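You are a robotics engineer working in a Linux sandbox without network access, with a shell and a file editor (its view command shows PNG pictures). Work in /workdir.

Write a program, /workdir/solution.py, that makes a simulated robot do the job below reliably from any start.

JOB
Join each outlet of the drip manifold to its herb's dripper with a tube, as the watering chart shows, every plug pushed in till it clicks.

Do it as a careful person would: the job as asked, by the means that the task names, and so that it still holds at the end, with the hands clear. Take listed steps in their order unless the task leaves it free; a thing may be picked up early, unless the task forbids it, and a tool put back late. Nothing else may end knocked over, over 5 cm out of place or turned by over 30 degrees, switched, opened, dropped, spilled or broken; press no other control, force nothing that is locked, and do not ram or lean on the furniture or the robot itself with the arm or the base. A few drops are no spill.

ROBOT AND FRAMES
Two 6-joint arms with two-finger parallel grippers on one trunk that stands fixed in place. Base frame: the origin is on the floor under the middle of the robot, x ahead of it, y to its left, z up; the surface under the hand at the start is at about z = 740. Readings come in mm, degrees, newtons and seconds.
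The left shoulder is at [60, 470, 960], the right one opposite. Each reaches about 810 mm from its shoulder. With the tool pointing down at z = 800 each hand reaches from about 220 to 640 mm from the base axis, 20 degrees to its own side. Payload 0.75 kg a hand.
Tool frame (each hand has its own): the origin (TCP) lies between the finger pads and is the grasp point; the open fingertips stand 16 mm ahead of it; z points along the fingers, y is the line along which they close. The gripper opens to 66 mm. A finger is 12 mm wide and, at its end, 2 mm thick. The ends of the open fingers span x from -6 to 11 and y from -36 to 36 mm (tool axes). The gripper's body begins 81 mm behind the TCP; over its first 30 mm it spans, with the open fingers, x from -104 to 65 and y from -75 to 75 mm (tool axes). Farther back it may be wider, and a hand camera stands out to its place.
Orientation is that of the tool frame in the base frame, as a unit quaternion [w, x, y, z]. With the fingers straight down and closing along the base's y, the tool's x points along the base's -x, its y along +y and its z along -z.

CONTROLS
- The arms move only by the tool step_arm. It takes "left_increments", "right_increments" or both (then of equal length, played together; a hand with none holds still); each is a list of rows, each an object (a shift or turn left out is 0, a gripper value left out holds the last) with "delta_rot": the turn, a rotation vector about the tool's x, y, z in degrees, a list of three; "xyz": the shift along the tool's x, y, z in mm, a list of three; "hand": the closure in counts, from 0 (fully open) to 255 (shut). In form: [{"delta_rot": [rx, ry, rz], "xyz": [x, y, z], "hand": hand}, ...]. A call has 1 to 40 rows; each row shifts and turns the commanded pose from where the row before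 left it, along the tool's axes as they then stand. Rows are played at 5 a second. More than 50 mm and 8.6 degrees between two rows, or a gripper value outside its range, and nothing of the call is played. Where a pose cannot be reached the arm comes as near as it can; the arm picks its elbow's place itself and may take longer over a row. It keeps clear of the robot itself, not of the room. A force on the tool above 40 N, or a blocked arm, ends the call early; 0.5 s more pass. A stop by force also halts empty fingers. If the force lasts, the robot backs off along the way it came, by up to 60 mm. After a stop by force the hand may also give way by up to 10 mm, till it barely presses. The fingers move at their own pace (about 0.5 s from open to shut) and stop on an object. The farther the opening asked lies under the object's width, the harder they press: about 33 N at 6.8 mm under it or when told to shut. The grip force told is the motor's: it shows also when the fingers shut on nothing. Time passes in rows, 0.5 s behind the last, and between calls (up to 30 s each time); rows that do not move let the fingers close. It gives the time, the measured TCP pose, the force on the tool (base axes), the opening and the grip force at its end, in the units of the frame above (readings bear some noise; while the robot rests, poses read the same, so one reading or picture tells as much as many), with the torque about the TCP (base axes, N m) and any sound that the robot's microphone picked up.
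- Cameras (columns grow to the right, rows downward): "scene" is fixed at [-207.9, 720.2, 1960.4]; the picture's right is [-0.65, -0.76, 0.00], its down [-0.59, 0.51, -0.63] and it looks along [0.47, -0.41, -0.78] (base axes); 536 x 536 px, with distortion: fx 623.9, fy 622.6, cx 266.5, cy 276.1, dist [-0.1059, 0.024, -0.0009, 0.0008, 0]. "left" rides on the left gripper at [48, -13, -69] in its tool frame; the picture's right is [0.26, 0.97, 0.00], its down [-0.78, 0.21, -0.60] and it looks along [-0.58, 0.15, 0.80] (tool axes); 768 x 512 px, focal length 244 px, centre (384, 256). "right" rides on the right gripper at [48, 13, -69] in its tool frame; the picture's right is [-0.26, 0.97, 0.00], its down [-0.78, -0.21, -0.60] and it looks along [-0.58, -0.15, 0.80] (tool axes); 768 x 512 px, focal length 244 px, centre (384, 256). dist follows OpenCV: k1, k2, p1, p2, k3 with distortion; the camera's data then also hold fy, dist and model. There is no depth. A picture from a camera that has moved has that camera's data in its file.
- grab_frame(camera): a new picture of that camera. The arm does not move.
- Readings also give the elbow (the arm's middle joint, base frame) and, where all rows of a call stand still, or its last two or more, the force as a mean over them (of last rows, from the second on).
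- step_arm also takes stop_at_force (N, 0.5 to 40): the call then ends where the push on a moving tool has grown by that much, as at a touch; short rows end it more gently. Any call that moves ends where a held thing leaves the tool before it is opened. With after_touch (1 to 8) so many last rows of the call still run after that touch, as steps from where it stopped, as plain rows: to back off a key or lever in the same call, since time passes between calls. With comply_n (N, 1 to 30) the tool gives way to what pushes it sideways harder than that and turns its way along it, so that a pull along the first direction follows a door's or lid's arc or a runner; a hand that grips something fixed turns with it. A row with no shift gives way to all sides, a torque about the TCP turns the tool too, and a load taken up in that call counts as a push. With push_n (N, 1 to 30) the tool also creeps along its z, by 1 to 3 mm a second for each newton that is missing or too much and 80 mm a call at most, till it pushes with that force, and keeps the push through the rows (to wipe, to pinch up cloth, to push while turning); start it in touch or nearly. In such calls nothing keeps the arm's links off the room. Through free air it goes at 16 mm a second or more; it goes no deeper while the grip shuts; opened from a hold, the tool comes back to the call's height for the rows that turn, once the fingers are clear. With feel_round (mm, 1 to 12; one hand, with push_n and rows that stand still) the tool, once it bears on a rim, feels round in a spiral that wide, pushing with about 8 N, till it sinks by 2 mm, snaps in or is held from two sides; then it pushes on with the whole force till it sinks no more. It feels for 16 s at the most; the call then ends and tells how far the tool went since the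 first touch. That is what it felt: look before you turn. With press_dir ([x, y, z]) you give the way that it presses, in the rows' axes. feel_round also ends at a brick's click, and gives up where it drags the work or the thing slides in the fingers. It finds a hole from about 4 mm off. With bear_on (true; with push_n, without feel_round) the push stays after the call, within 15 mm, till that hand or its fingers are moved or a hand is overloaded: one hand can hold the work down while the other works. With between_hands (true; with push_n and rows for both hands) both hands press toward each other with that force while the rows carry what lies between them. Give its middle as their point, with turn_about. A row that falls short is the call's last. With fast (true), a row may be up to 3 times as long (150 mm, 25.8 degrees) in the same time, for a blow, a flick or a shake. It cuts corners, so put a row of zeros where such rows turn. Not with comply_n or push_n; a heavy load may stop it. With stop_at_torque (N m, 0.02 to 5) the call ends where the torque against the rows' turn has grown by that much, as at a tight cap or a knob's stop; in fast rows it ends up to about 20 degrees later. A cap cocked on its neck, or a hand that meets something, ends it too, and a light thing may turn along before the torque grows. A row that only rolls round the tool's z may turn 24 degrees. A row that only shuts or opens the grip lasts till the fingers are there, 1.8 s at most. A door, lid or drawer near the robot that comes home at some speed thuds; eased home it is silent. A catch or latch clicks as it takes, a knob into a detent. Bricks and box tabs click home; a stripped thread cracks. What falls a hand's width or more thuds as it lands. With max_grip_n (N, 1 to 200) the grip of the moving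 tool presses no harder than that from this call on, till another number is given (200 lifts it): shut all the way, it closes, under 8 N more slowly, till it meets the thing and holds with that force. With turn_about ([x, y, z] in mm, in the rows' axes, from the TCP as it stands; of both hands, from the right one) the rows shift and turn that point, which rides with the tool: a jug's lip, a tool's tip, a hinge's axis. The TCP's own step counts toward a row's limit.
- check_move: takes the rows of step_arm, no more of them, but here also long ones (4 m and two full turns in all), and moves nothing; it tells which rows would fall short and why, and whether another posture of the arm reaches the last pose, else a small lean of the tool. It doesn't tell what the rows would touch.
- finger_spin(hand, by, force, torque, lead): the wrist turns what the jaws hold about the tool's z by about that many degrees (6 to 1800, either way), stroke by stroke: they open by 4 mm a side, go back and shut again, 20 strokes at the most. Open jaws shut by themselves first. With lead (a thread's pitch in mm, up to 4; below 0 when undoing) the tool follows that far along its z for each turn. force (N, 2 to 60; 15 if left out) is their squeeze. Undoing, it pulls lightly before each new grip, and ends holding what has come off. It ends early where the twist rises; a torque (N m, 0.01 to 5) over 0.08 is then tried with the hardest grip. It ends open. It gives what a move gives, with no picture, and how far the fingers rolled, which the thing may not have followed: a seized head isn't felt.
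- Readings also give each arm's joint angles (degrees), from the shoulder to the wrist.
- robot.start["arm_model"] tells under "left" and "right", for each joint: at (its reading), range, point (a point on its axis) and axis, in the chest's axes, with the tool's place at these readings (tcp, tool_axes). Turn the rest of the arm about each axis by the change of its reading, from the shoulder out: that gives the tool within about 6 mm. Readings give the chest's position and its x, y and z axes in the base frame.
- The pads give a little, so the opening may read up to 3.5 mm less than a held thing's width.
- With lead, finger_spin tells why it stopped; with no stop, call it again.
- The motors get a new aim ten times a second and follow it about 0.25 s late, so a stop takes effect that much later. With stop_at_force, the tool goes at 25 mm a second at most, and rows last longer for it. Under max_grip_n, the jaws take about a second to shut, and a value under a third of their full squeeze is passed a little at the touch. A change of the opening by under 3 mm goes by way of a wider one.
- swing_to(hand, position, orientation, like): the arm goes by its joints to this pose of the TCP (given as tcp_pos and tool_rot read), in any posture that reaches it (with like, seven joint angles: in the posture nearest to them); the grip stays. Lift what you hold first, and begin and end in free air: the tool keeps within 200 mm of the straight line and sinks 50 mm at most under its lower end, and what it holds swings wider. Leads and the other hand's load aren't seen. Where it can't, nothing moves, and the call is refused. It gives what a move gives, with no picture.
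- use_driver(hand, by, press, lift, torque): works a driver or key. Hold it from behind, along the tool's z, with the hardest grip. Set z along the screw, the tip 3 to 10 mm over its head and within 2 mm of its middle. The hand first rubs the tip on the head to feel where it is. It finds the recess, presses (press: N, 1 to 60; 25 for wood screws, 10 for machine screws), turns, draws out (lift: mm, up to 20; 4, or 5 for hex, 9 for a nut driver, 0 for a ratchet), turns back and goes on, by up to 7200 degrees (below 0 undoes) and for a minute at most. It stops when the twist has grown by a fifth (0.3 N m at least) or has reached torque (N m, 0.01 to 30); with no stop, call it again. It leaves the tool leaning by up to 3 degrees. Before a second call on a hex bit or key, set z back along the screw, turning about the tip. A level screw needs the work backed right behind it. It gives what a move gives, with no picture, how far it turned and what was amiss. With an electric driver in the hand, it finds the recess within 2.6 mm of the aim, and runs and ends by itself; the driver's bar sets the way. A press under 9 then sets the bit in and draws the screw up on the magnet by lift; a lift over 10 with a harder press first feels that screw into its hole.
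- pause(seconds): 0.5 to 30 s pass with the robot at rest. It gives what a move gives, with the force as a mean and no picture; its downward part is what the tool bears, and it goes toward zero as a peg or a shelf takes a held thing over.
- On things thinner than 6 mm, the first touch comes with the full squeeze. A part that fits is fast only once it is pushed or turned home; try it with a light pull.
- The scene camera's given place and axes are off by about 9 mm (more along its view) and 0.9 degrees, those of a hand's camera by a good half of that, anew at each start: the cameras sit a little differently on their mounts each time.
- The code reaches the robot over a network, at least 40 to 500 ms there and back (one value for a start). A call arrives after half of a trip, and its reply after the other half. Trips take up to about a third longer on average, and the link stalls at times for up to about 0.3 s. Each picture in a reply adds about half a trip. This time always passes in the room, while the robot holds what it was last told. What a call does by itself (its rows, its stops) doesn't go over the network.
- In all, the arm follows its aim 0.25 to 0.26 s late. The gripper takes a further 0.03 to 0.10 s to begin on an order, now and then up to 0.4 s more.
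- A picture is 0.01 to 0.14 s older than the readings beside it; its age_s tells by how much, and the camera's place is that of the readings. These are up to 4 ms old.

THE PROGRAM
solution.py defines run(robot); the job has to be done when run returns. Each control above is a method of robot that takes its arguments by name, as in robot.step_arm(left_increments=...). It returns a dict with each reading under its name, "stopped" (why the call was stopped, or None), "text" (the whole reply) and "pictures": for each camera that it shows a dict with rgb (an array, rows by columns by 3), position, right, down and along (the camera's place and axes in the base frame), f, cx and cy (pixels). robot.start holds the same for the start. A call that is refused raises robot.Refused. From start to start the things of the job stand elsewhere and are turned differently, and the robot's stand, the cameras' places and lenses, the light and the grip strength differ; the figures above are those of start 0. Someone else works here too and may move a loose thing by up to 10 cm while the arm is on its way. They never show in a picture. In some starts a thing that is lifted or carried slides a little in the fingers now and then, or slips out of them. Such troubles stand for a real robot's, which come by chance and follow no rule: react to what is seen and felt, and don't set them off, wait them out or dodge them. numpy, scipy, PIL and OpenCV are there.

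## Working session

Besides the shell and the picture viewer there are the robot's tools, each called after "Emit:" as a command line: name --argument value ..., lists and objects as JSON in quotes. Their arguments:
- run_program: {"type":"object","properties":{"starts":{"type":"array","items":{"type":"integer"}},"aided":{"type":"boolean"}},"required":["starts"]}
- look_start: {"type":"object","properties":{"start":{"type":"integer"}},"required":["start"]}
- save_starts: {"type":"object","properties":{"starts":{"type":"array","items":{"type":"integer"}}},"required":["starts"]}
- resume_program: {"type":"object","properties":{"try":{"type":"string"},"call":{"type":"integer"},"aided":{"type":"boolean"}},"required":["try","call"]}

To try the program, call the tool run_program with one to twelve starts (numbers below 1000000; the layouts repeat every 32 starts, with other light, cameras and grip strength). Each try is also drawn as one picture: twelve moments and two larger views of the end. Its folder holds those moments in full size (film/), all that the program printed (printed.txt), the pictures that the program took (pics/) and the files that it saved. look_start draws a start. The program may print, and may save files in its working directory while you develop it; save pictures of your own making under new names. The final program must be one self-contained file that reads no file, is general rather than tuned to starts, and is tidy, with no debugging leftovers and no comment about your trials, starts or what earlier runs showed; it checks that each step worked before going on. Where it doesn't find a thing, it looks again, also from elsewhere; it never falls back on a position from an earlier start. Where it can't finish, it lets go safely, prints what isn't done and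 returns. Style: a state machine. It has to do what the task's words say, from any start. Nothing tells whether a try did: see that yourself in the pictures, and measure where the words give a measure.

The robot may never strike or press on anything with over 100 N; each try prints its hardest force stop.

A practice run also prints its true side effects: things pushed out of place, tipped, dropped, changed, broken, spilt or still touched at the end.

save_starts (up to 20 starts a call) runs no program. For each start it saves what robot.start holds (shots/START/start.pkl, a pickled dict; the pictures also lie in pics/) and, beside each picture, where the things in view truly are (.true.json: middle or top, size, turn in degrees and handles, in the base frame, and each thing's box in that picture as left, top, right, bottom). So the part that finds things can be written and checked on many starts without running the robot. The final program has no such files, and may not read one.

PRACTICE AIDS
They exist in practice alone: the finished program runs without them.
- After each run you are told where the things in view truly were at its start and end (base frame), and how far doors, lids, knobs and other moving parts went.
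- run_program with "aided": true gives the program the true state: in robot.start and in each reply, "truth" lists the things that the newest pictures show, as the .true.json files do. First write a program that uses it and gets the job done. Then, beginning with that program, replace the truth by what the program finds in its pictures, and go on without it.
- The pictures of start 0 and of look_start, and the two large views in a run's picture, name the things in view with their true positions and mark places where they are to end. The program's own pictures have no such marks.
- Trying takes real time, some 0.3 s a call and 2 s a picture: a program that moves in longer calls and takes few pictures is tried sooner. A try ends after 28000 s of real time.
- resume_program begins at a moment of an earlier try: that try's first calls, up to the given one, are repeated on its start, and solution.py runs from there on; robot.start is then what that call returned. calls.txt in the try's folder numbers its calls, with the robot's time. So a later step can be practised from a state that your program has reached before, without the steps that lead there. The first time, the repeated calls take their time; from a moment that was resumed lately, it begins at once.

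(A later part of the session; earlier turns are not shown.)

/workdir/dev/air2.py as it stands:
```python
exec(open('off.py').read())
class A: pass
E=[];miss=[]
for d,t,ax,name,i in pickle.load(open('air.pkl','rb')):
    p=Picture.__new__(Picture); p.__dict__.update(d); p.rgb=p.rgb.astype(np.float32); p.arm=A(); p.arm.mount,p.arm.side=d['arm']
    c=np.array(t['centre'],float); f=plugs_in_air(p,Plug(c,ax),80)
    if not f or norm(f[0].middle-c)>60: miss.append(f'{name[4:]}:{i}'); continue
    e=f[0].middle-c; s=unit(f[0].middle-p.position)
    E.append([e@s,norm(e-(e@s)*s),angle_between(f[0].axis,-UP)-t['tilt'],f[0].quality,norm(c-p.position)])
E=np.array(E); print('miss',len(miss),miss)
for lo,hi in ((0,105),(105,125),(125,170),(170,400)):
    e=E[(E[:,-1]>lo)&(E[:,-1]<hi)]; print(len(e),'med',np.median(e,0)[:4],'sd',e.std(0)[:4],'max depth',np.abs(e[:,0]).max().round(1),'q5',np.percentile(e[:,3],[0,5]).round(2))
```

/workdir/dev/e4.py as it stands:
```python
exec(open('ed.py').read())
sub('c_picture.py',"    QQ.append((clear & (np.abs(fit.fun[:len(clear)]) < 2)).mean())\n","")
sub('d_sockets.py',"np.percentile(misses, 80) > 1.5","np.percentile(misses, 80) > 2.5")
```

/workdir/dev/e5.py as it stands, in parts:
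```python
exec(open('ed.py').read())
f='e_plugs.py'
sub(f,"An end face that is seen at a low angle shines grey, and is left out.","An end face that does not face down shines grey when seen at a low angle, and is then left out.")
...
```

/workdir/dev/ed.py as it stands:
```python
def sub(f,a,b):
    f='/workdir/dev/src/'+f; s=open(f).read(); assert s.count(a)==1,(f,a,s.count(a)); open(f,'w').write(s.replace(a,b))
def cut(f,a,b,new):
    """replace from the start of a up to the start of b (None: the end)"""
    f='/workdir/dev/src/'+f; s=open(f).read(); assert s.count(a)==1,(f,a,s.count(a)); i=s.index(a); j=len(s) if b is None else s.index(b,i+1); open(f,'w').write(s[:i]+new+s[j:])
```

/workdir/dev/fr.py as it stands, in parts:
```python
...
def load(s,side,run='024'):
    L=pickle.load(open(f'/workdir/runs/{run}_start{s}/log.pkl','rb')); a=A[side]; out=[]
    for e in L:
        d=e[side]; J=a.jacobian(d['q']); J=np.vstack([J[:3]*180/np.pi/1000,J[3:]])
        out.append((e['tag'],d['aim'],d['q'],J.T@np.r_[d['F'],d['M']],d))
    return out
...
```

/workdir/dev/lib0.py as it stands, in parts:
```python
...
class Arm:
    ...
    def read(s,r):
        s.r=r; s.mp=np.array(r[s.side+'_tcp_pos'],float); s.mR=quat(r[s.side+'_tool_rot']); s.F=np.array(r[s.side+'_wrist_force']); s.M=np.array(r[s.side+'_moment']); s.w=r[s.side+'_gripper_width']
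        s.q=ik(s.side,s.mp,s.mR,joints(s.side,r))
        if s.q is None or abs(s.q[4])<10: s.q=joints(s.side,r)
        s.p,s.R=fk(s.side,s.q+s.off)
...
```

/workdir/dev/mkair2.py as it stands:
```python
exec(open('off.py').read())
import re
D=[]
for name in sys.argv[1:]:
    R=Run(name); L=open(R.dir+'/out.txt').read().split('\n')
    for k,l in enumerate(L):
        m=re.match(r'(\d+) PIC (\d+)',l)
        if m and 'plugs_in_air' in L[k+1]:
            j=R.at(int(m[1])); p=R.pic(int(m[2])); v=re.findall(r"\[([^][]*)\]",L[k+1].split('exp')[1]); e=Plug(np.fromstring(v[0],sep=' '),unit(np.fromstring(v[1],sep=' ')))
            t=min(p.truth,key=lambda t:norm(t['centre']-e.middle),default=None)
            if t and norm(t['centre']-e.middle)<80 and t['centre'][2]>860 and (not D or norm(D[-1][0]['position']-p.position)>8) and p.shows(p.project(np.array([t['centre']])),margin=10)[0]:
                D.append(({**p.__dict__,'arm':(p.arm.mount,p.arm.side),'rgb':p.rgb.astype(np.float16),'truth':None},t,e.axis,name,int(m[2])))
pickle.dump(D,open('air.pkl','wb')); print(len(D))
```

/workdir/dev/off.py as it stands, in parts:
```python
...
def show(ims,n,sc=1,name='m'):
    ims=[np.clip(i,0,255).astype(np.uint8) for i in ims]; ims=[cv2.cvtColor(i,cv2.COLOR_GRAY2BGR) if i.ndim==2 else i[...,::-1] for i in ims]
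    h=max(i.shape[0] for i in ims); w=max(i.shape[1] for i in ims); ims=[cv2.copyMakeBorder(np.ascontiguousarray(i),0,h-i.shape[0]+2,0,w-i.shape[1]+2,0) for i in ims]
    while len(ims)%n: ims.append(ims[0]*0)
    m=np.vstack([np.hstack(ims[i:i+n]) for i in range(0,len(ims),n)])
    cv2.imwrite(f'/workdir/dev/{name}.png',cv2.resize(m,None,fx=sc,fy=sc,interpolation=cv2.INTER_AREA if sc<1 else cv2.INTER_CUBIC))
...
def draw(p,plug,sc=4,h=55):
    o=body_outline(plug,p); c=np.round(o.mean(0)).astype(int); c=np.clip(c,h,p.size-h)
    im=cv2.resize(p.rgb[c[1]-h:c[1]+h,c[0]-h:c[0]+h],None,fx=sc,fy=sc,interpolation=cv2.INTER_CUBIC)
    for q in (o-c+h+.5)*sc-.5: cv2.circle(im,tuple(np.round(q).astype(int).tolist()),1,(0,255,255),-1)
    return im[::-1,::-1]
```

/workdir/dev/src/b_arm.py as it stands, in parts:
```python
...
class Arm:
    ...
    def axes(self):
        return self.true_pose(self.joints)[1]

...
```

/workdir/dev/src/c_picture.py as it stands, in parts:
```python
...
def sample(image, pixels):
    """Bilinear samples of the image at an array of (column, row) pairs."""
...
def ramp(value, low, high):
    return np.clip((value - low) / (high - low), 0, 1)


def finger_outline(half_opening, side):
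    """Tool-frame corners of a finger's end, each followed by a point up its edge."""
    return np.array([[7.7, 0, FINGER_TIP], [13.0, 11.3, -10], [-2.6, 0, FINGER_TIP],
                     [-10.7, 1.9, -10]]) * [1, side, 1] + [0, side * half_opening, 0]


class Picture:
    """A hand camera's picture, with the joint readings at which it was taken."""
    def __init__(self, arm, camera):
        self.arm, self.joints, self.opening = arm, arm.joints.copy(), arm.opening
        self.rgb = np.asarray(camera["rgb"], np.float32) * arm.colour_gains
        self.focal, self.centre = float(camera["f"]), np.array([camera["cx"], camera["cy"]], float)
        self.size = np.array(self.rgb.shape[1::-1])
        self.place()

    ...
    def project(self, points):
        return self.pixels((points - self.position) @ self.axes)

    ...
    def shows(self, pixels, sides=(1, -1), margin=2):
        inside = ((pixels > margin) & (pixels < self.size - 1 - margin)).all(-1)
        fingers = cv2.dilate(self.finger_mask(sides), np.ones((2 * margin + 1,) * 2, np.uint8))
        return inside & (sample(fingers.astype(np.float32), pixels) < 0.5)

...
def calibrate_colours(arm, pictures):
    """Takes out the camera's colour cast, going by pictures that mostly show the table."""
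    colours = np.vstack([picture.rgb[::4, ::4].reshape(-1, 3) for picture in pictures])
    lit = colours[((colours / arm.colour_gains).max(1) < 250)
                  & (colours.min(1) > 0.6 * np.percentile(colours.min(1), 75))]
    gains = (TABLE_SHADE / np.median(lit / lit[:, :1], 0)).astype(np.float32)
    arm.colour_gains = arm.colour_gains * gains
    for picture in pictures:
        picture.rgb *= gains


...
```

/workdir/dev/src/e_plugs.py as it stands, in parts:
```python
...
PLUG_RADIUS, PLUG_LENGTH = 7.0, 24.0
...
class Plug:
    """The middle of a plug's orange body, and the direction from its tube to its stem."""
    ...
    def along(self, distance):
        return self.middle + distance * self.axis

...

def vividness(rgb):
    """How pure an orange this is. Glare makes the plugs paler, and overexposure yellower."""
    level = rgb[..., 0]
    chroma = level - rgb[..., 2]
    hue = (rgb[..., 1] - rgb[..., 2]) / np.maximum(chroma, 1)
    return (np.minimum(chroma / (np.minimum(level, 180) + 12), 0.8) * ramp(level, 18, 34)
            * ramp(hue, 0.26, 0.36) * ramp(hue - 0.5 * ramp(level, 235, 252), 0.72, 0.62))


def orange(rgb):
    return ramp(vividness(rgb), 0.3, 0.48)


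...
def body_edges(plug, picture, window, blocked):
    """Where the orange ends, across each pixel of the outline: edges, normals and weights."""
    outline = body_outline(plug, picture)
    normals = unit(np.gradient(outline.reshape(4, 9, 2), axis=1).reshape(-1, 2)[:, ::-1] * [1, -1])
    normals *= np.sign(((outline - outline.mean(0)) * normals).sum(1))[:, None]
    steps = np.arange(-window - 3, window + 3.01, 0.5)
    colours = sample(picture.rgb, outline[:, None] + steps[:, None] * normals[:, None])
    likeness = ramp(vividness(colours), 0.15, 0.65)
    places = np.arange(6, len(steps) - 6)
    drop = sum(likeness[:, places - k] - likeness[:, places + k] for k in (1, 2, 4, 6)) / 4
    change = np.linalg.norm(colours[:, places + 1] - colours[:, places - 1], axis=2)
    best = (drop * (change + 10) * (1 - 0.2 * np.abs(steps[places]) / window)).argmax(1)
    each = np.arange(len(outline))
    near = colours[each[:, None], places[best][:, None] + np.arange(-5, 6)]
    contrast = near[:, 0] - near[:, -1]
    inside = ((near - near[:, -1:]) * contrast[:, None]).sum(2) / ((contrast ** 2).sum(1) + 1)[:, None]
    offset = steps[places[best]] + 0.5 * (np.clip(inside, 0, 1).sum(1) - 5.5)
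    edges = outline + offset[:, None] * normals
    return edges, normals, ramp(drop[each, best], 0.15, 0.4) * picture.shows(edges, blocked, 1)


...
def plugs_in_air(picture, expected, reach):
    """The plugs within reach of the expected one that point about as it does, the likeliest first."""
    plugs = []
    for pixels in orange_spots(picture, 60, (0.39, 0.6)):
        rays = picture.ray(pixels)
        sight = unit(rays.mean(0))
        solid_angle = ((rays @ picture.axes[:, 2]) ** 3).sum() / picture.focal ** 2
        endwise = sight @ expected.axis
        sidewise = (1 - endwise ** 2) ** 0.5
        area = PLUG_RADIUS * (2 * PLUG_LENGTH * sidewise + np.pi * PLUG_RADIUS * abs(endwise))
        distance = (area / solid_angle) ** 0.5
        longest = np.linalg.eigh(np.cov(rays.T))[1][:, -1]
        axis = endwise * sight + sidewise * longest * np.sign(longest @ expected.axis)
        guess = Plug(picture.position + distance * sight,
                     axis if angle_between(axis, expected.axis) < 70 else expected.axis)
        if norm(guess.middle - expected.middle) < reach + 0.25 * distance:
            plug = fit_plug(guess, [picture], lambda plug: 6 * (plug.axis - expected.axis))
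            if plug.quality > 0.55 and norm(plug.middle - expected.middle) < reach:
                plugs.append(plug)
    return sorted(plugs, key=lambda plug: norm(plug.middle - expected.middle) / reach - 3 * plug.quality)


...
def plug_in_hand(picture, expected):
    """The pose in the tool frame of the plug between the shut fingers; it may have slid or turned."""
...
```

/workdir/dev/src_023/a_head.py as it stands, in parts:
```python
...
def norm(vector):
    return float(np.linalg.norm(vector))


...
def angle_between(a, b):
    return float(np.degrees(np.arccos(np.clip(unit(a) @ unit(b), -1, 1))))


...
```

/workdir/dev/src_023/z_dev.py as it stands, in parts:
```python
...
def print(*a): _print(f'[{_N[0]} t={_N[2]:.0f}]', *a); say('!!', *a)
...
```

View /workdir/dev/m.png

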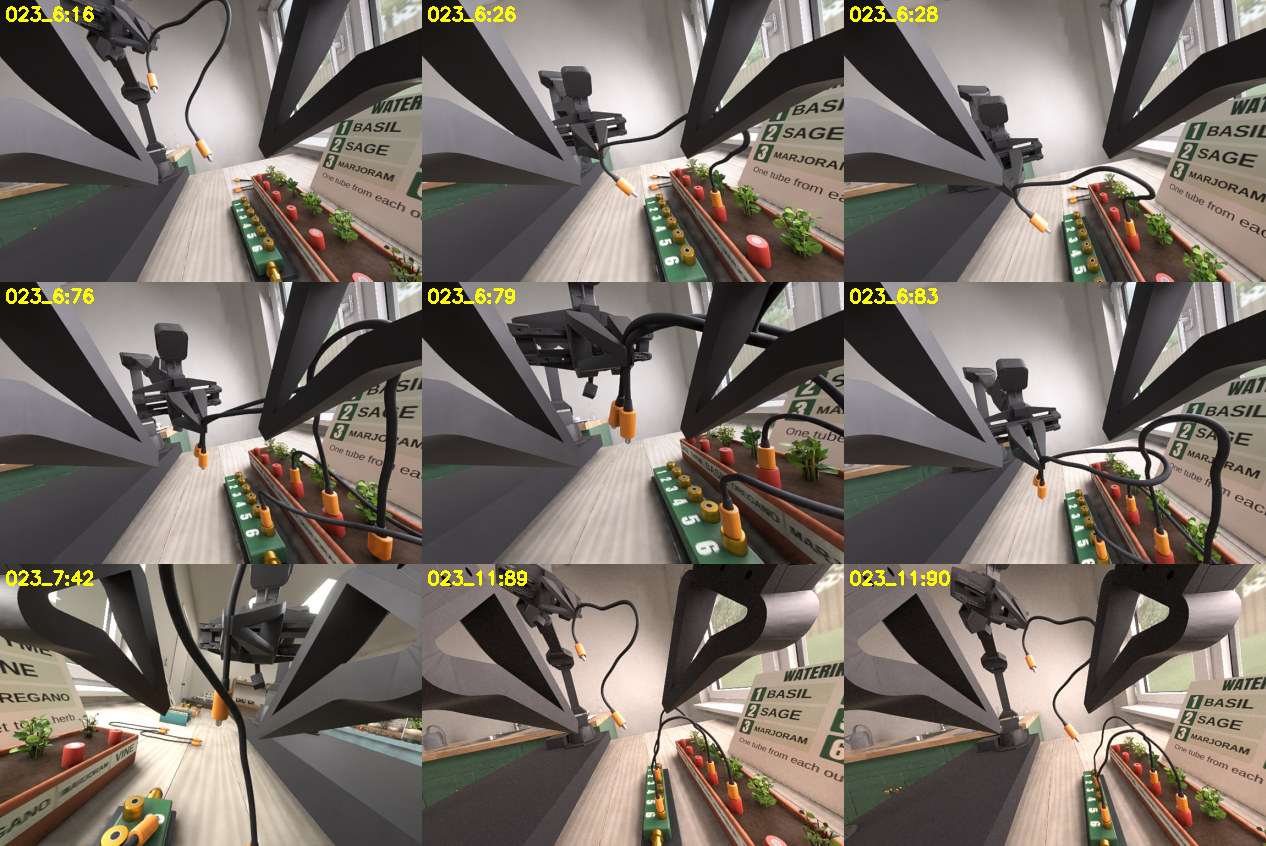

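```bash
cd /workdir/dev; cat > a8.py <<'E'
exec(open('off.py').read())
class A: pass
ims=[]
for d,t,ax,name,i in pickle.load(open('air.pkl','rb')):
    if f'{name[9:]}:{i}' not in ('6:16','6:26','6:28','6:30','11:89','9:76'): continue
    p=Picture.__new__(Picture); p.__dict__.update(d); p.rgb=p.rgb.astype(np.float32); p.arm=A(); p.arm.mount,p.arm.side=d['arm']
    c=np.array(t['centre'],float); f=plugs_in_air(p,Plug(c,ax),300); f=[x for x in f if angle_between(x.middle-p.position,c-p.position)<5]
    print(name,i,round(norm(c-p.position)),t['tilt'],ax,[(round(norm(x.middle-p.position)),x.axis,round(x.quality,2)) for x in f])
    q=np.round(p.project(c)).astype(int); im=p.rgb[q[1]-24:q[1]+24,q[0]-24:q[0]+24]
    ims+=[draw(p,f[0] if f else Plug(c,ax),6,24),cv2.resize(vividness(im)*300,None,fx=6,fy=6,interpolation=0)[::-1,::-1]]
    if i==26: print(im[24,14:34].round().astype(int).tolist())
show(ims,4)
E
python a8.py
```

```text
023_start6 16 185 28 [ 0.  0. -1.] [(247, array([ 0.37, -0.55, -0.75]), 0.67), (245, array([ 0.36, -0.55, -0.76]), 0.61)]
023_start6 26 189 41 [ 0.  0. -1.] [(268, array([ 0.46,  0.26, -0.85]), 0.61)]
[[255, 239, 186], [255, 229, 169], [255, 218, 150], [253, 205, 131], [251, 195, 116], [253, 189, 105], [255, 183, 95], [255, 177, 87], [255, 172, 81], [254, 167, 74], [251, 162, 68], [248, 156, 63], [241, 149, 58], [229, 138, 51], [215, 127, 46], [201, 115, 40], [191, 108, 39], [183, 104, 44], [177, 106, 56], [184, 126, 88]]
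023_start6 28 216 41 [ 0.  0. -1.] [(360, array([ 0.51,  0.09, -0.85]), 0.69), (367, array([ 0.54,  0.06, -0.84]), 0.67)]
023_start6 30 187 41 [ 0.  0. -1.] []
023_start9 76 235 12 [ 0.  0. -1.] [(283, array([-0.16,  0.1 , -0.98]), 0.89), (282, array([-0.16,  0.09, -0.98]), 0.86)]
023_start11 89 224 34 [ 0.  0. -1.] []
```

View /workdir/dev/m.png

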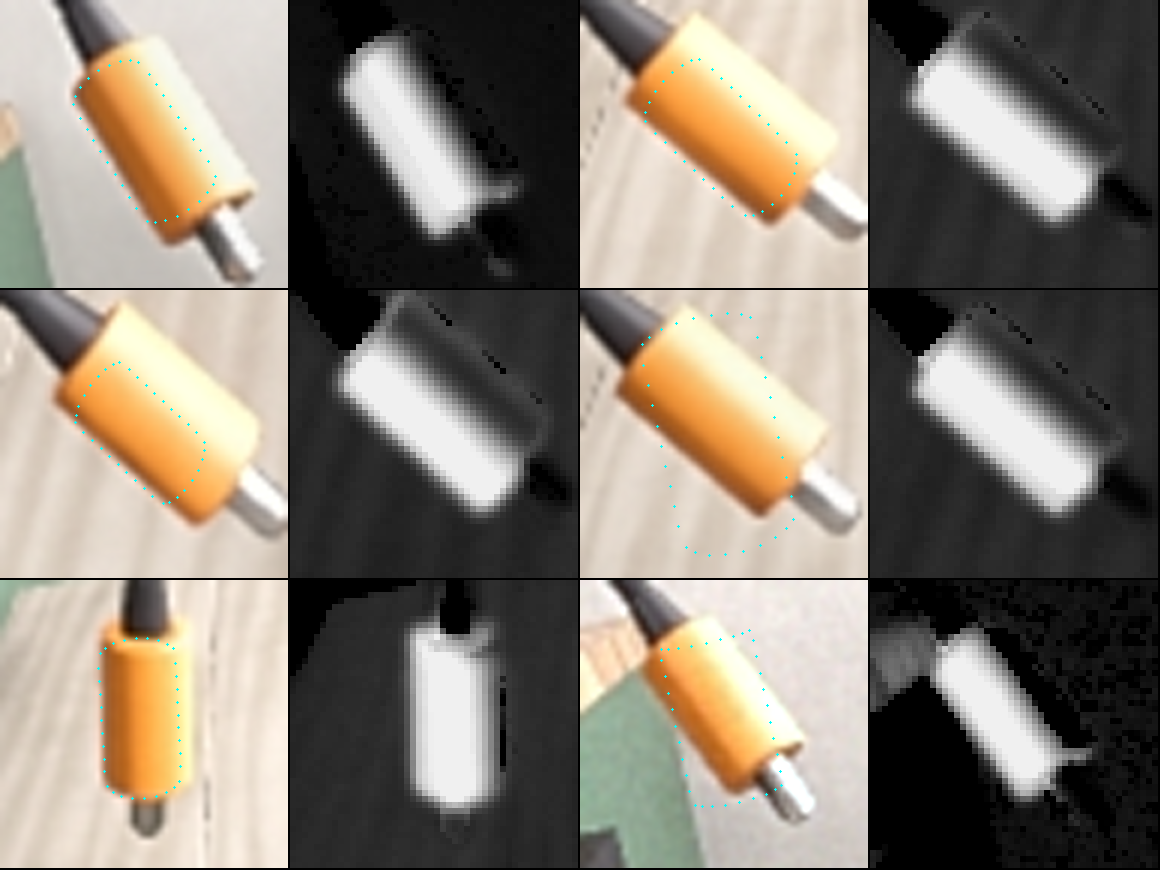

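```bash
cd /workdir/dev; cp src/e_plugs.py /tmp/e_plugs_before.py; cat > e6.py <<'E'
exec(open('ed.py').read())
f='e_plugs.py'
cut(f,'def vividness','def orange(','''def vividness(rgb):
    """How pure an orange this is. Glare makes the plugs paler, and overexposure a pale yellow."""
    level = rgb[..., 0]
    chroma, clipped = level - rgb[..., 2], ramp(level, 238, 252)
    hue = (rgb[..., 1] - rgb[..., 2]) / np.maximum(chroma, 1)
    purity = (chroma - 18 * clipped) / (np.minimum(level, 180) + 12 - 125 * clipped)
    return (np.clip(purity, 0, 0.8) * ramp(level, 18, 34)
            * ramp(hue, 0.26, 0.36) * ramp(hue - 0.8 * clipped, 0.72, 0.62))


''')
sub('c_picture.py',"        self.rgb = np.asarray(camera[\"rgb\"], np.float32) * arm.colour_gains\n","        self.rgb = balanced(np.asarray(camera[\"rgb\"], np.float32), arm.colour_gains)\n")
sub('c_picture.py',"        picture.rgb *= gains\n","        picture.rgb = balanced(picture.rgb, gains)\n")
sub('c_picture.py',"def finger_outline",'''def balanced(rgb, gains):
    """The colours with these gains applied; what was overexposed stays so."""
    return np.minimum(rgb * np.maximum(gains, ramp(rgb, 0, 252)), 255)


def finger_outline''')
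E
python e6.py; python mkair2.py 023_start{0,1,2,3,5,6,7,9,10,11,12}; python air2.py; python a8.py | cut -c1-200; cat t3.py; cat t2.py | head -30
```

```text
345
miss 19 ['start0:70', 'start0:78', 'start0:85', 'start0:87', 'start2:37', 'start6:16', 'start6:26', 'start6:27', 'start6:28', 'start6:29', 'start6:30', 'start6:76', 'start6:77', 'start6:79', 'start6:81', 'start6:83', 'start6:84', 'start7:42', 'start11:89']
100 med [0.61 2.56 0.09 0.92] sd [3.91 1.86 1.41 0.07] max depth 23.3 q5 [0.67 0.72]
79 med [ 1.36  2.64 -0.4   0.92] sd [3.97 3.4  4.26 0.07] max depth 17.8 q5 [0.61 0.75]
61 med [ 2.22  2.16 -1.94  0.92] sd [3.38 1.69 3.79 0.05] max depth 7.8 q5 [0.78 0.83]
86 med [ 4.89  2.84 -3.5   0.89] sd [13.39  1.98  8.4   0.08] max depth 47.9 q5 [0.56 0.75]
023_start6 16 185 28 [ 0.  0. -1.] []
023_start6 26 189 41 [ 0.  0. -1.] []
[[255, 239, 186], [255, 229, 169], [255, 218, 150], [253, 205, 131], [251, 195, 116], [253, 189, 105], [255, 183, 95], [255, 177, 87], [255, 172, 81], [254, 167, 74], [251, 162, 68], [248, 156, 63], [
023_start6 28 216 41 [ 0.  0. -1.] [(311, array([ 0.48,  0.07, -0.88]), 0.64)]
023_start6 30 187 41 [ 0.  0. -1.] []
023_start9 76 235 12 [ 0.  0. -1.] [(249, array([-0.18,  0.07, -0.98]), 0.89), (250, array([-0.16, -0.  , -0.99]), 0.89)]
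023_start11 89 224 34 [ 0.  0. -1.] []
exec(open('off.py').read())
D=[]
for pd,t,e,f,d in pickle.load(open('inhand.pkl','rb')):
    p=Picture.__new__(Picture); p.__dict__.update(pd); p.rgb=p.rgb.astype(np.float32); p.arm=type('A',(),dict(mount=pd['arm'][0],side=pd['arm'][1]))()
    D.append((p,Plug(**t),Plug(**e),Plug(**f),d))
def pitch(p): return np.degrees(np.arctan2(p.axis[0],p.axis[2]))
def ev(name,fn):
    E=[]
    for p,t,e,f,d in D:
        r=fn(p,f); fw=np.array([-t.axis[2],0,t.axis[0]]); dd=r.along(22)-t.along(22)
        E.append([dd@fw,dd[1],dd@t.axis,pitch(r)-pitch(t),r.quality])
    E=np.array(E); print(f'{name:28s}','med',np.median(E,0),'sd',1.48*np.median(np.abs(E-np.median(E,0)),0),'max',np.abs(E-np.median(E,0)).max(0)[:4]); return E
A=[]
for pd,t,n,i in pickle.load(open('air.pkl','rb')):
    p=Picture.__new__(Picture); p.__dict__.update(pd); p.rgb=p.rgb.astype(np.float32); A.append((p,t,n,i))
def air():
    E=[];miss=[]
    for p,t,n,i in A:
        f=plugs_in_air(p,Plug(np.array(t['centre'],float),-UP),70)
        if f: d=f[0].middle-t['centre']; s=unit(f[0].middle-p.position); E.append([d@s,angle_between(f[0].axis,-UP)-t['tilt'],f[0].quality,norm(f[0].middle-p.position)])
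        else: miss.append((n[-1],i))
    E=np.array(E)
    for lo,hi in ((0,170),(170,400)):
        e=E[(E[:,-1]>lo)&(E[:,-1]<hi)][:,:3]; print('  air',len(e),np.median(e,0),e.std(0),'max',np.abs(e[:,0]).max().round(),'minq',np.sort(e[:,2])[:3].round(2))
    print('  miss',miss)
exec(open('off.py').read())
res=pickle.load(open('grips.pkl','rb')); runs={}; D=[]
for seq,tp,tr in res:
    if tp>70: continue
    for d in seq:
        R=runs.setdefault(d['run'],None) or Run(d['run']); runs[d['run']]=R
        R.at(d['call']); p=R.pic(d['i']); p.arm=type('A',(),dict(mount=p.arm.mount,side=p.arm.side))()
        D.append((p,Plug(tr*[1,0,1],about_y(tp)@UP),Plug(d['exp'][0],about_y(d['exp'][1])@UP),Plug(seq[0]['exp'][0],about_y(seq[0]['exp'][1])@UP),d))
pickle.dump([({**p.__dict__,'arm':(p.arm.mount,p.arm.side),'rgb':p.rgb.astype(np.float16),'truth':None},t.__dict__,e.__dict__,f.__dict__,d) for p,t,e,f,d in D],open('inhand.pkl','wb'))
offs=[]; ims=[]
for k,(p,t,e,f,d) in enumerate(D):
    # keep the true range and pitch, let the bearing follow the picture
    pose=p.tool_position,p.tool_axes; w=t.carried_by(*pose); sight=unit(w.middle-p.position)
    g=fit_plug(w,[p],lambda q:np.r_[20*(q.middle-w.middle)@sight,500*(q.axis-w.axis)@sight],(6,3,2),(1 if p.arm.mount[0][1]>0 else -1,))
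    ed,n,wt=body_edges(g,p,3,(1 if p.arm.mount[0][1]>0 else -1,)); o=((ed-body_outline(g,p))*n).sum(1); o[wt<.5]=np.nan
    offs.append(o)
    if k%6==1: ims.append(draw(p,g,3,52))
offs=np.array(offs).reshape(-1,4,9)
print(len(D)); print(np.nanmedian(offs,0)); print(np.nanstd(offs,0)); print(np.isfinite(offs).mean(0))
show(ims[:12],4)
```

View /workdir/dev/m.png

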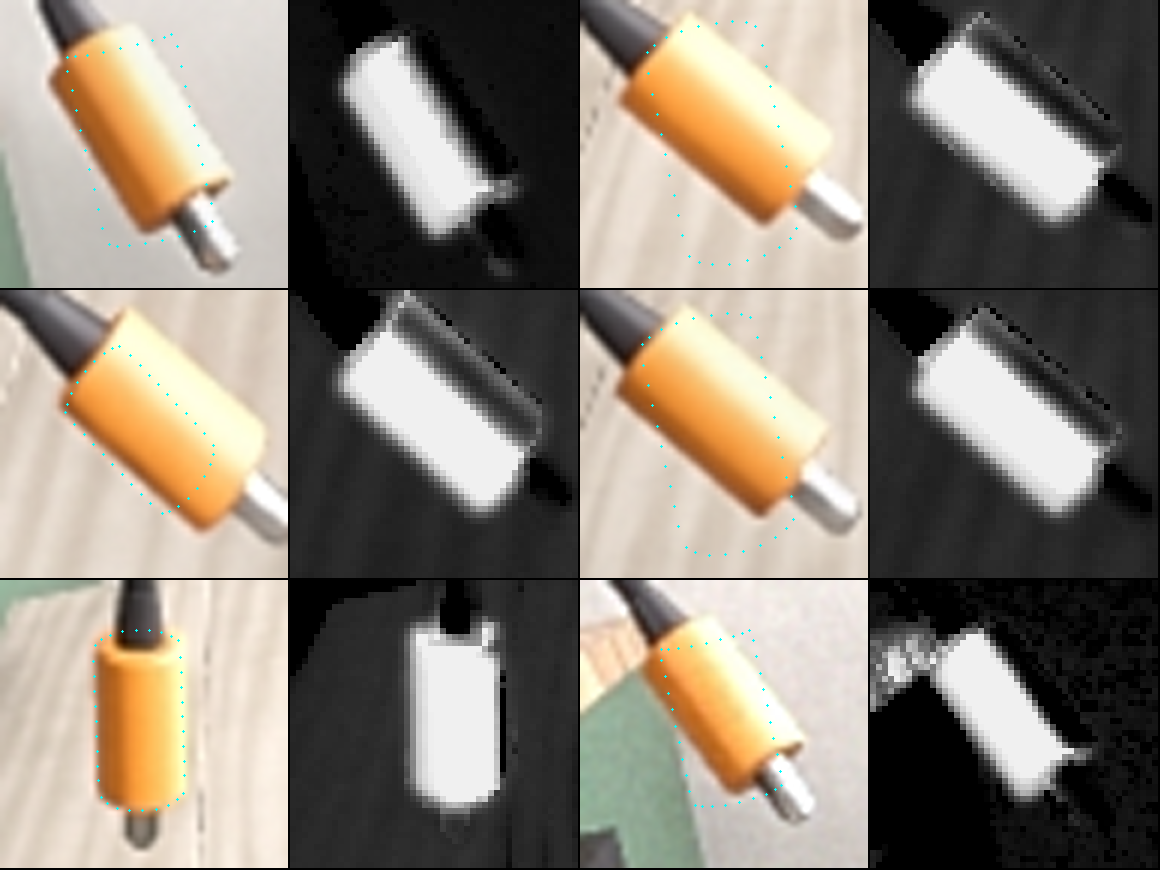

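```bash
cd /workdir/dev; cat > a9.py <<'E'
exec(open('off.py').read())
class A: pass
def sharp(p,pl):
    e,n,w=body_edges(pl,p,3,(1,-1)); c=sample(p.rgb,e[:,None]+np.array([-3,-1,1,3])[:,None]*n[:,None])
    r=np.linalg.norm(c[:,2]-c[:,1],axis=1)/(np.linalg.norm(c[:,3]-c[:,0],axis=1)+1); r[w<.5]=np.nan
    return np.nanmedian(r.reshape(4,9),1)
S={}
for d,t,ax,name,i in pickle.load(open('air.pkl','rb')):
    p=Picture.__new__(Picture); p.__dict__.update(d); p.rgb=p.rgb.astype(np.float32); p.arm=A(); p.arm.mount,p.arm.side=d['arm']
    c=np.array(t['centre'],float); f=plugs_in_air(p,Plug(c,ax),300); f=[x for x in f if angle_between(x.middle-p.position,c-p.position)<5]
    if f:
        s=sharp(p,f[0]); ratio=norm(f[0].middle-p.position)/norm(c-p.position); S.setdefault((name[9:],p.arm.side[0]),[]).append(s)
        if ratio>1.1: print(name,i,round(ratio,2),round(norm(c-p.position)),s)
for k,v in S.items(): print(k,len(v),np.nanpercentile(np.array(v)[:,[0,2]],[0,10,50]))
E
python a9.py 2>/dev/null
```

```text
023_start0 70 1.65 229 [0.96 0.7  0.74 0.66]
023_start0 78 1.4 226 [1.02 0.72 0.76 0.72]
023_start0 85 1.71 227 [1.06 0.67 0.77 0.54]
023_start0 86 1.11 237 [0.97 0.72 0.69 0.71]
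023_start0 87 1.65 255 [0.71 0.61 0.63 0.54]
023_start6 17 1.2 195 [0.43 0.68 0.92 0.87]
023_start6 18 1.3 78 [0.35 0.5  0.87 0.91]
023_start6 20 1.18 84 [0.36 0.93 1.2  0.74]
023_start6 27 1.4 199 [0.58 0.94 0.93 0.58]
023_start6 28 1.44 216 [0.4  0.35 1.07 0.86]
023_start6 31 1.55 198 [0.57 0.94 1.01 0.59]
023_start6 41 1.12 73 [1.06 0.85 0.73 0.67]
023_start6 53 1.13 112 [0.38 0.67 0.73 0.8 ]
023_start6 68 1.1 221 [0.45 0.69 0.92 0.75]
023_start9 71 1.16 236 [0.4  0.64 0.89 0.66]
023_start9 100 1.13 236 [0.51 0.63 0.89 0.86]
023_start9 110 1.13 232 [0.66 0.83 0.88 0.77]
023_start11 71 1.2 206 [0.45 0.85 0.96 0.86]
023_start11 76 1.18 210 [0.43 0.82 0.95 0.94]
023_start11 82 1.18 210 [0.42 0.82 0.96 0.85]
023_start11 90 1.21 231 [0.48 0.77 0.94 0.84]
('0', 'r') 40 [0.45 0.63 0.78]
('1', 'r') 12 [0.57 0.6  0.91]
('1', 'l') 4 [0.51 0.62 0.71]
('2', 'r') 23 [0.51 0.76 1.07]
('2', 'l') 20 [0.53 0.6  0.89]
('3', 'r') 24 [0.53 0.64 0.91]
('3', 'l') 16 [0.55 0.72 1.04]
('5', 'r') 20 [0.53 0.56 0.91]
('5', 'l') 12 [0.55 0.61 0.78]
('6', 'r') 24 [0.35 0.43 0.86]
('7', 'r') 8 [0.44 0.51 0.64]
('7', 'l') 1 [0.39 0.43 0.63]
('9', 'r') 39 [0.36 0.49 0.85]
('9', 'l') 3 [0.59 0.59 0.93]
('10', 'r') 24 [0.53 0.6  0.95]
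('10', 'l') 8 [0.64 0.7  0.84]
('11', 'r') 34 [0.38 0.46 0.83]
('12', 'r') 16 [0.52 0.57 1.05]
('12', 'l') 2 [0.59 0.63 0.76]
```

```bash
cd /workdir/dev; cat > t4.py <<'E'
exec(open('off.py').read())
D=[]
for pd,t,e,f,d in pickle.load(open('inhand.pkl','rb')):
    p=Picture.__new__(Picture); p.__dict__.update(pd); p.rgb=p.rgb.astype(np.float32); p.arm=type('A',(),dict(mount=pd['arm'][0],side=pd['arm'][1]))()
    D.append((p,Plug(**t),Plug(**e),Plug(**f),d))
E=[];bad=0
for p,t,e,f,d in D:
    try: r=plug_in_hand(p,f)
    except Setback: bad+=1; continue
    fw=np.array([-t.axis[2],0,t.axis[0]]); dd=r.along(22)-t.along(22)
    E.append([dd@fw,dd[1],dd@t.axis,r.pitch-t.pitch,r.quality])
E=np.array(E); print('inhand',len(E),bad,'med',np.median(E,0),'sd',1.48*np.median(np.abs(E-np.median(E,0)),0),'max',np.abs(E-np.median(E,0)).max(0)[:4],'minq',np.sort(E[:,4])[:4])
E
python t4.py; cat > e7.py <<'E'
exec(open('ed.py').read())
f='e_plugs.py'
sub(f,'''    """Where the orange ends, across each pixel of the outline: edges, normals and weights."""''','''    """Where the orange ends, across each pixel of the outline: edges, normals and weights.

    Where it fades out slowly, that is glare on the plug and counts for little.
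    """''')
sub(f,'''    return edges, normals, ramp(drop[each, best], 0.15, 0.4) * picture.shows(edges, blocked, 1)''','''    across = sample(picture.rgb, edges[:, None] + np.array([-3, -1, 1, 3])[:, None] * normals[:, None])
    sharpness = (np.linalg.norm(across[:, 2] - across[:, 1], axis=1)
                 / (np.linalg.norm(across[:, 3] - across[:, 0], axis=1) + 1))
    paler = across[:, 3].min(1) > across[:, 0].min(1) + 40
    glare = paler * ramp(sharpness, 0.62, 0.45)
    return edges, normals, (ramp(drop[each, best], 0.15, 0.4) * (1 - 0.9 * glare)
                            * picture.shows(edges, blocked, 1))''')
sub(f,'''        solid_angle = ((rays @ picture.axes[:, 2]) ** 3).sum() / picture.focal ** 2
''','')
sub(f,'''        area = PLUG_RADIUS * (2 * PLUG_LENGTH * sidewise + np.pi * PLUG_RADIUS * abs(endwise))
        distance = (area / solid_angle) ** 0.5
        longest = np.linalg.eigh(np.cov(rays.T))[1][:, -1]
''','''        longest = np.linalg.eigh(np.cov(rays.T))[1][:, -1]
        distance = (PLUG_LENGTH * sidewise + 1.2 * PLUG_RADIUS * abs(endwise)) / np.ptp(rays @ longest)
''')
sub(f,"plug.quality > 0.55 and norm(plug.middle - expected.middle) < reach","plug.quality > 0.42 and norm(plug.middle - expected.middle) < reach")
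E
python e7.py; python t4.py; python air2.py; python a9.py 2>/dev/null | grep start
```

```text
inhand 70 0 med [ 0.01 -0.02 -1.08  0.92  0.78] sd [2.12 0.54 1.36 2.02 0.08] max [4.86 3.57 2.1  5.18] minq [0.47 0.56 0.58 0.67]
inhand 70 0 med [ 0.07 -0.03 -1.09  0.78  0.75] sd [2.32 0.48 1.36 1.88 0.04] max [5.15 3.56 2.08 5.53] minq [0.5  0.56 0.56 0.56]
miss 8 ['start0:70', 'start0:78', 'start0:85', 'start0:87', 'start6:76', 'start6:78', 'start6:79', 'start6:81']
100 med [0.41 2.58 0.03 0.89] sd [2.75 1.87 1.29 0.09] max depth 6.7 q5 [0.53 0.69]
80 med [ 1.1   2.67 -0.32  0.86] sd [4.33 4.69 7.2  0.08] max depth 18.4 q5 [0.58 0.72]
62 med [ 1.68  2.07 -1.79  0.86] sd [3.26 1.67 3.43 0.1 ] max depth 7.5 q5 [0.56 0.67]
95 med [ 2.89  2.84 -3.95  0.78] sd [12.76  6.42 10.64  0.14] max depth 46.4 q5 [0.44 0.53]
023_start0 70 1.67 229 [0.96 0.75 0.75 0.73]
023_start0 78 1.4 226 [1.02 0.75 0.75 0.73]
023_start0 85 1.73 227 [1.05 0.66 0.77 0.58]
023_start0 86 1.12 237 [0.98 0.72 0.7  0.71]
023_start0 87 1.66 255 [0.72 0.61 0.62 0.51]
023_start3 133 1.23 224 [1.19 0.85 0.6  0.72]
023_start6 26 1.12 189 [ nan 0.72 0.93 0.85]
023_start6 27 1.21 199 [0.54 0.88 1.06 0.72]
023_start6 28 1.1 216 [0.88 0.78 1.11 0.96]
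023_start6 31 1.48 198 [0.56 0.95 0.94 1.12]
023_start7 42 1.17 107 [0.72 0.69 1.04 0.75]
023_start9 100 1.18 236 [0.54 0.71 0.89 0.52]
023_start9 110 1.16 232 [0.66 0.84 0.89 0.67]
023_start10 121 1.14 226 [0.88 0.93 0.67 0.52]
```

```bash
cd /workdir; ls; ls dev dev/src; wc -l dev/src/*.py; cat dev/mk.sh
```

```text
__pycache__
dev
pics
runs
shots
solution.py
start0
dev:
a1.py
a2.py
a3.py
a4.py
a5.py
a6.py
a7.py
a8.py
a9.py
air.pkl
air.py
air2.py
ba0.py
ba1.py
bias.py
cal0.pkl
cal10.pkl
cal11.pkl
cal2.pkl
cal3.pkl
cal4.pkl
cal5.pkl
cal6.pkl
cal7.pkl
e.py
e1.py
e2.py
e3.py
e4.py
e5.py
e6.py
e7.py
ed.py
err.py
fing.pkl
fr.py
fr2.py
grips.pkl
grips.py
inhand.pkl
leans.py
lg.py
lib0.py
m.png
m1.png
m2.py
m3.py
m4.py
mk.sh
mkair.py
mkair2.py
mont.py
mont2.py
off.py
probe1.py
probe2.py
probe3.py
probe4.py
pushes.py
src
src_022
src_023
t1.py
t2.py
t3.py
t4.py
tk.py
top.py
views0.pkl
views1.pkl

dev/src:
a_head.py
b_arm.py
c_picture.py
d_sockets.py
e_plugs.py
f_chart.py
g_tubes.py
h_rows.py
m_job.py
z_dev.py
   78 dev/src/a_head.py
  239 dev/src/b_arm.py
  148 dev/src/c_picture.py
  180 dev/src/d_sockets.py
  279 dev/src/e_plugs.py
  106 dev/src/f_chart.py
  107 dev/src/g_tubes.py
   71 dev/src/h_rows.py
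  534 dev/src/m_job.py
   91 dev/src/z_dev.py
 1833 total
#!/bin/bash
# mk.sh [final | RUN CALL]
cd /workdir
if [ "$1" = final ]; then cat dev/src/[a-y]_*.py > solution.py
else cat dev/src/[a-z]_*.py > solution.py; [ -n "$1" ] && sed -i "s/^RESUME = None/RESUME = ('$1', $2)/" solution.py; fi
python -m py_compile solution.py && wc -l solution.py
```

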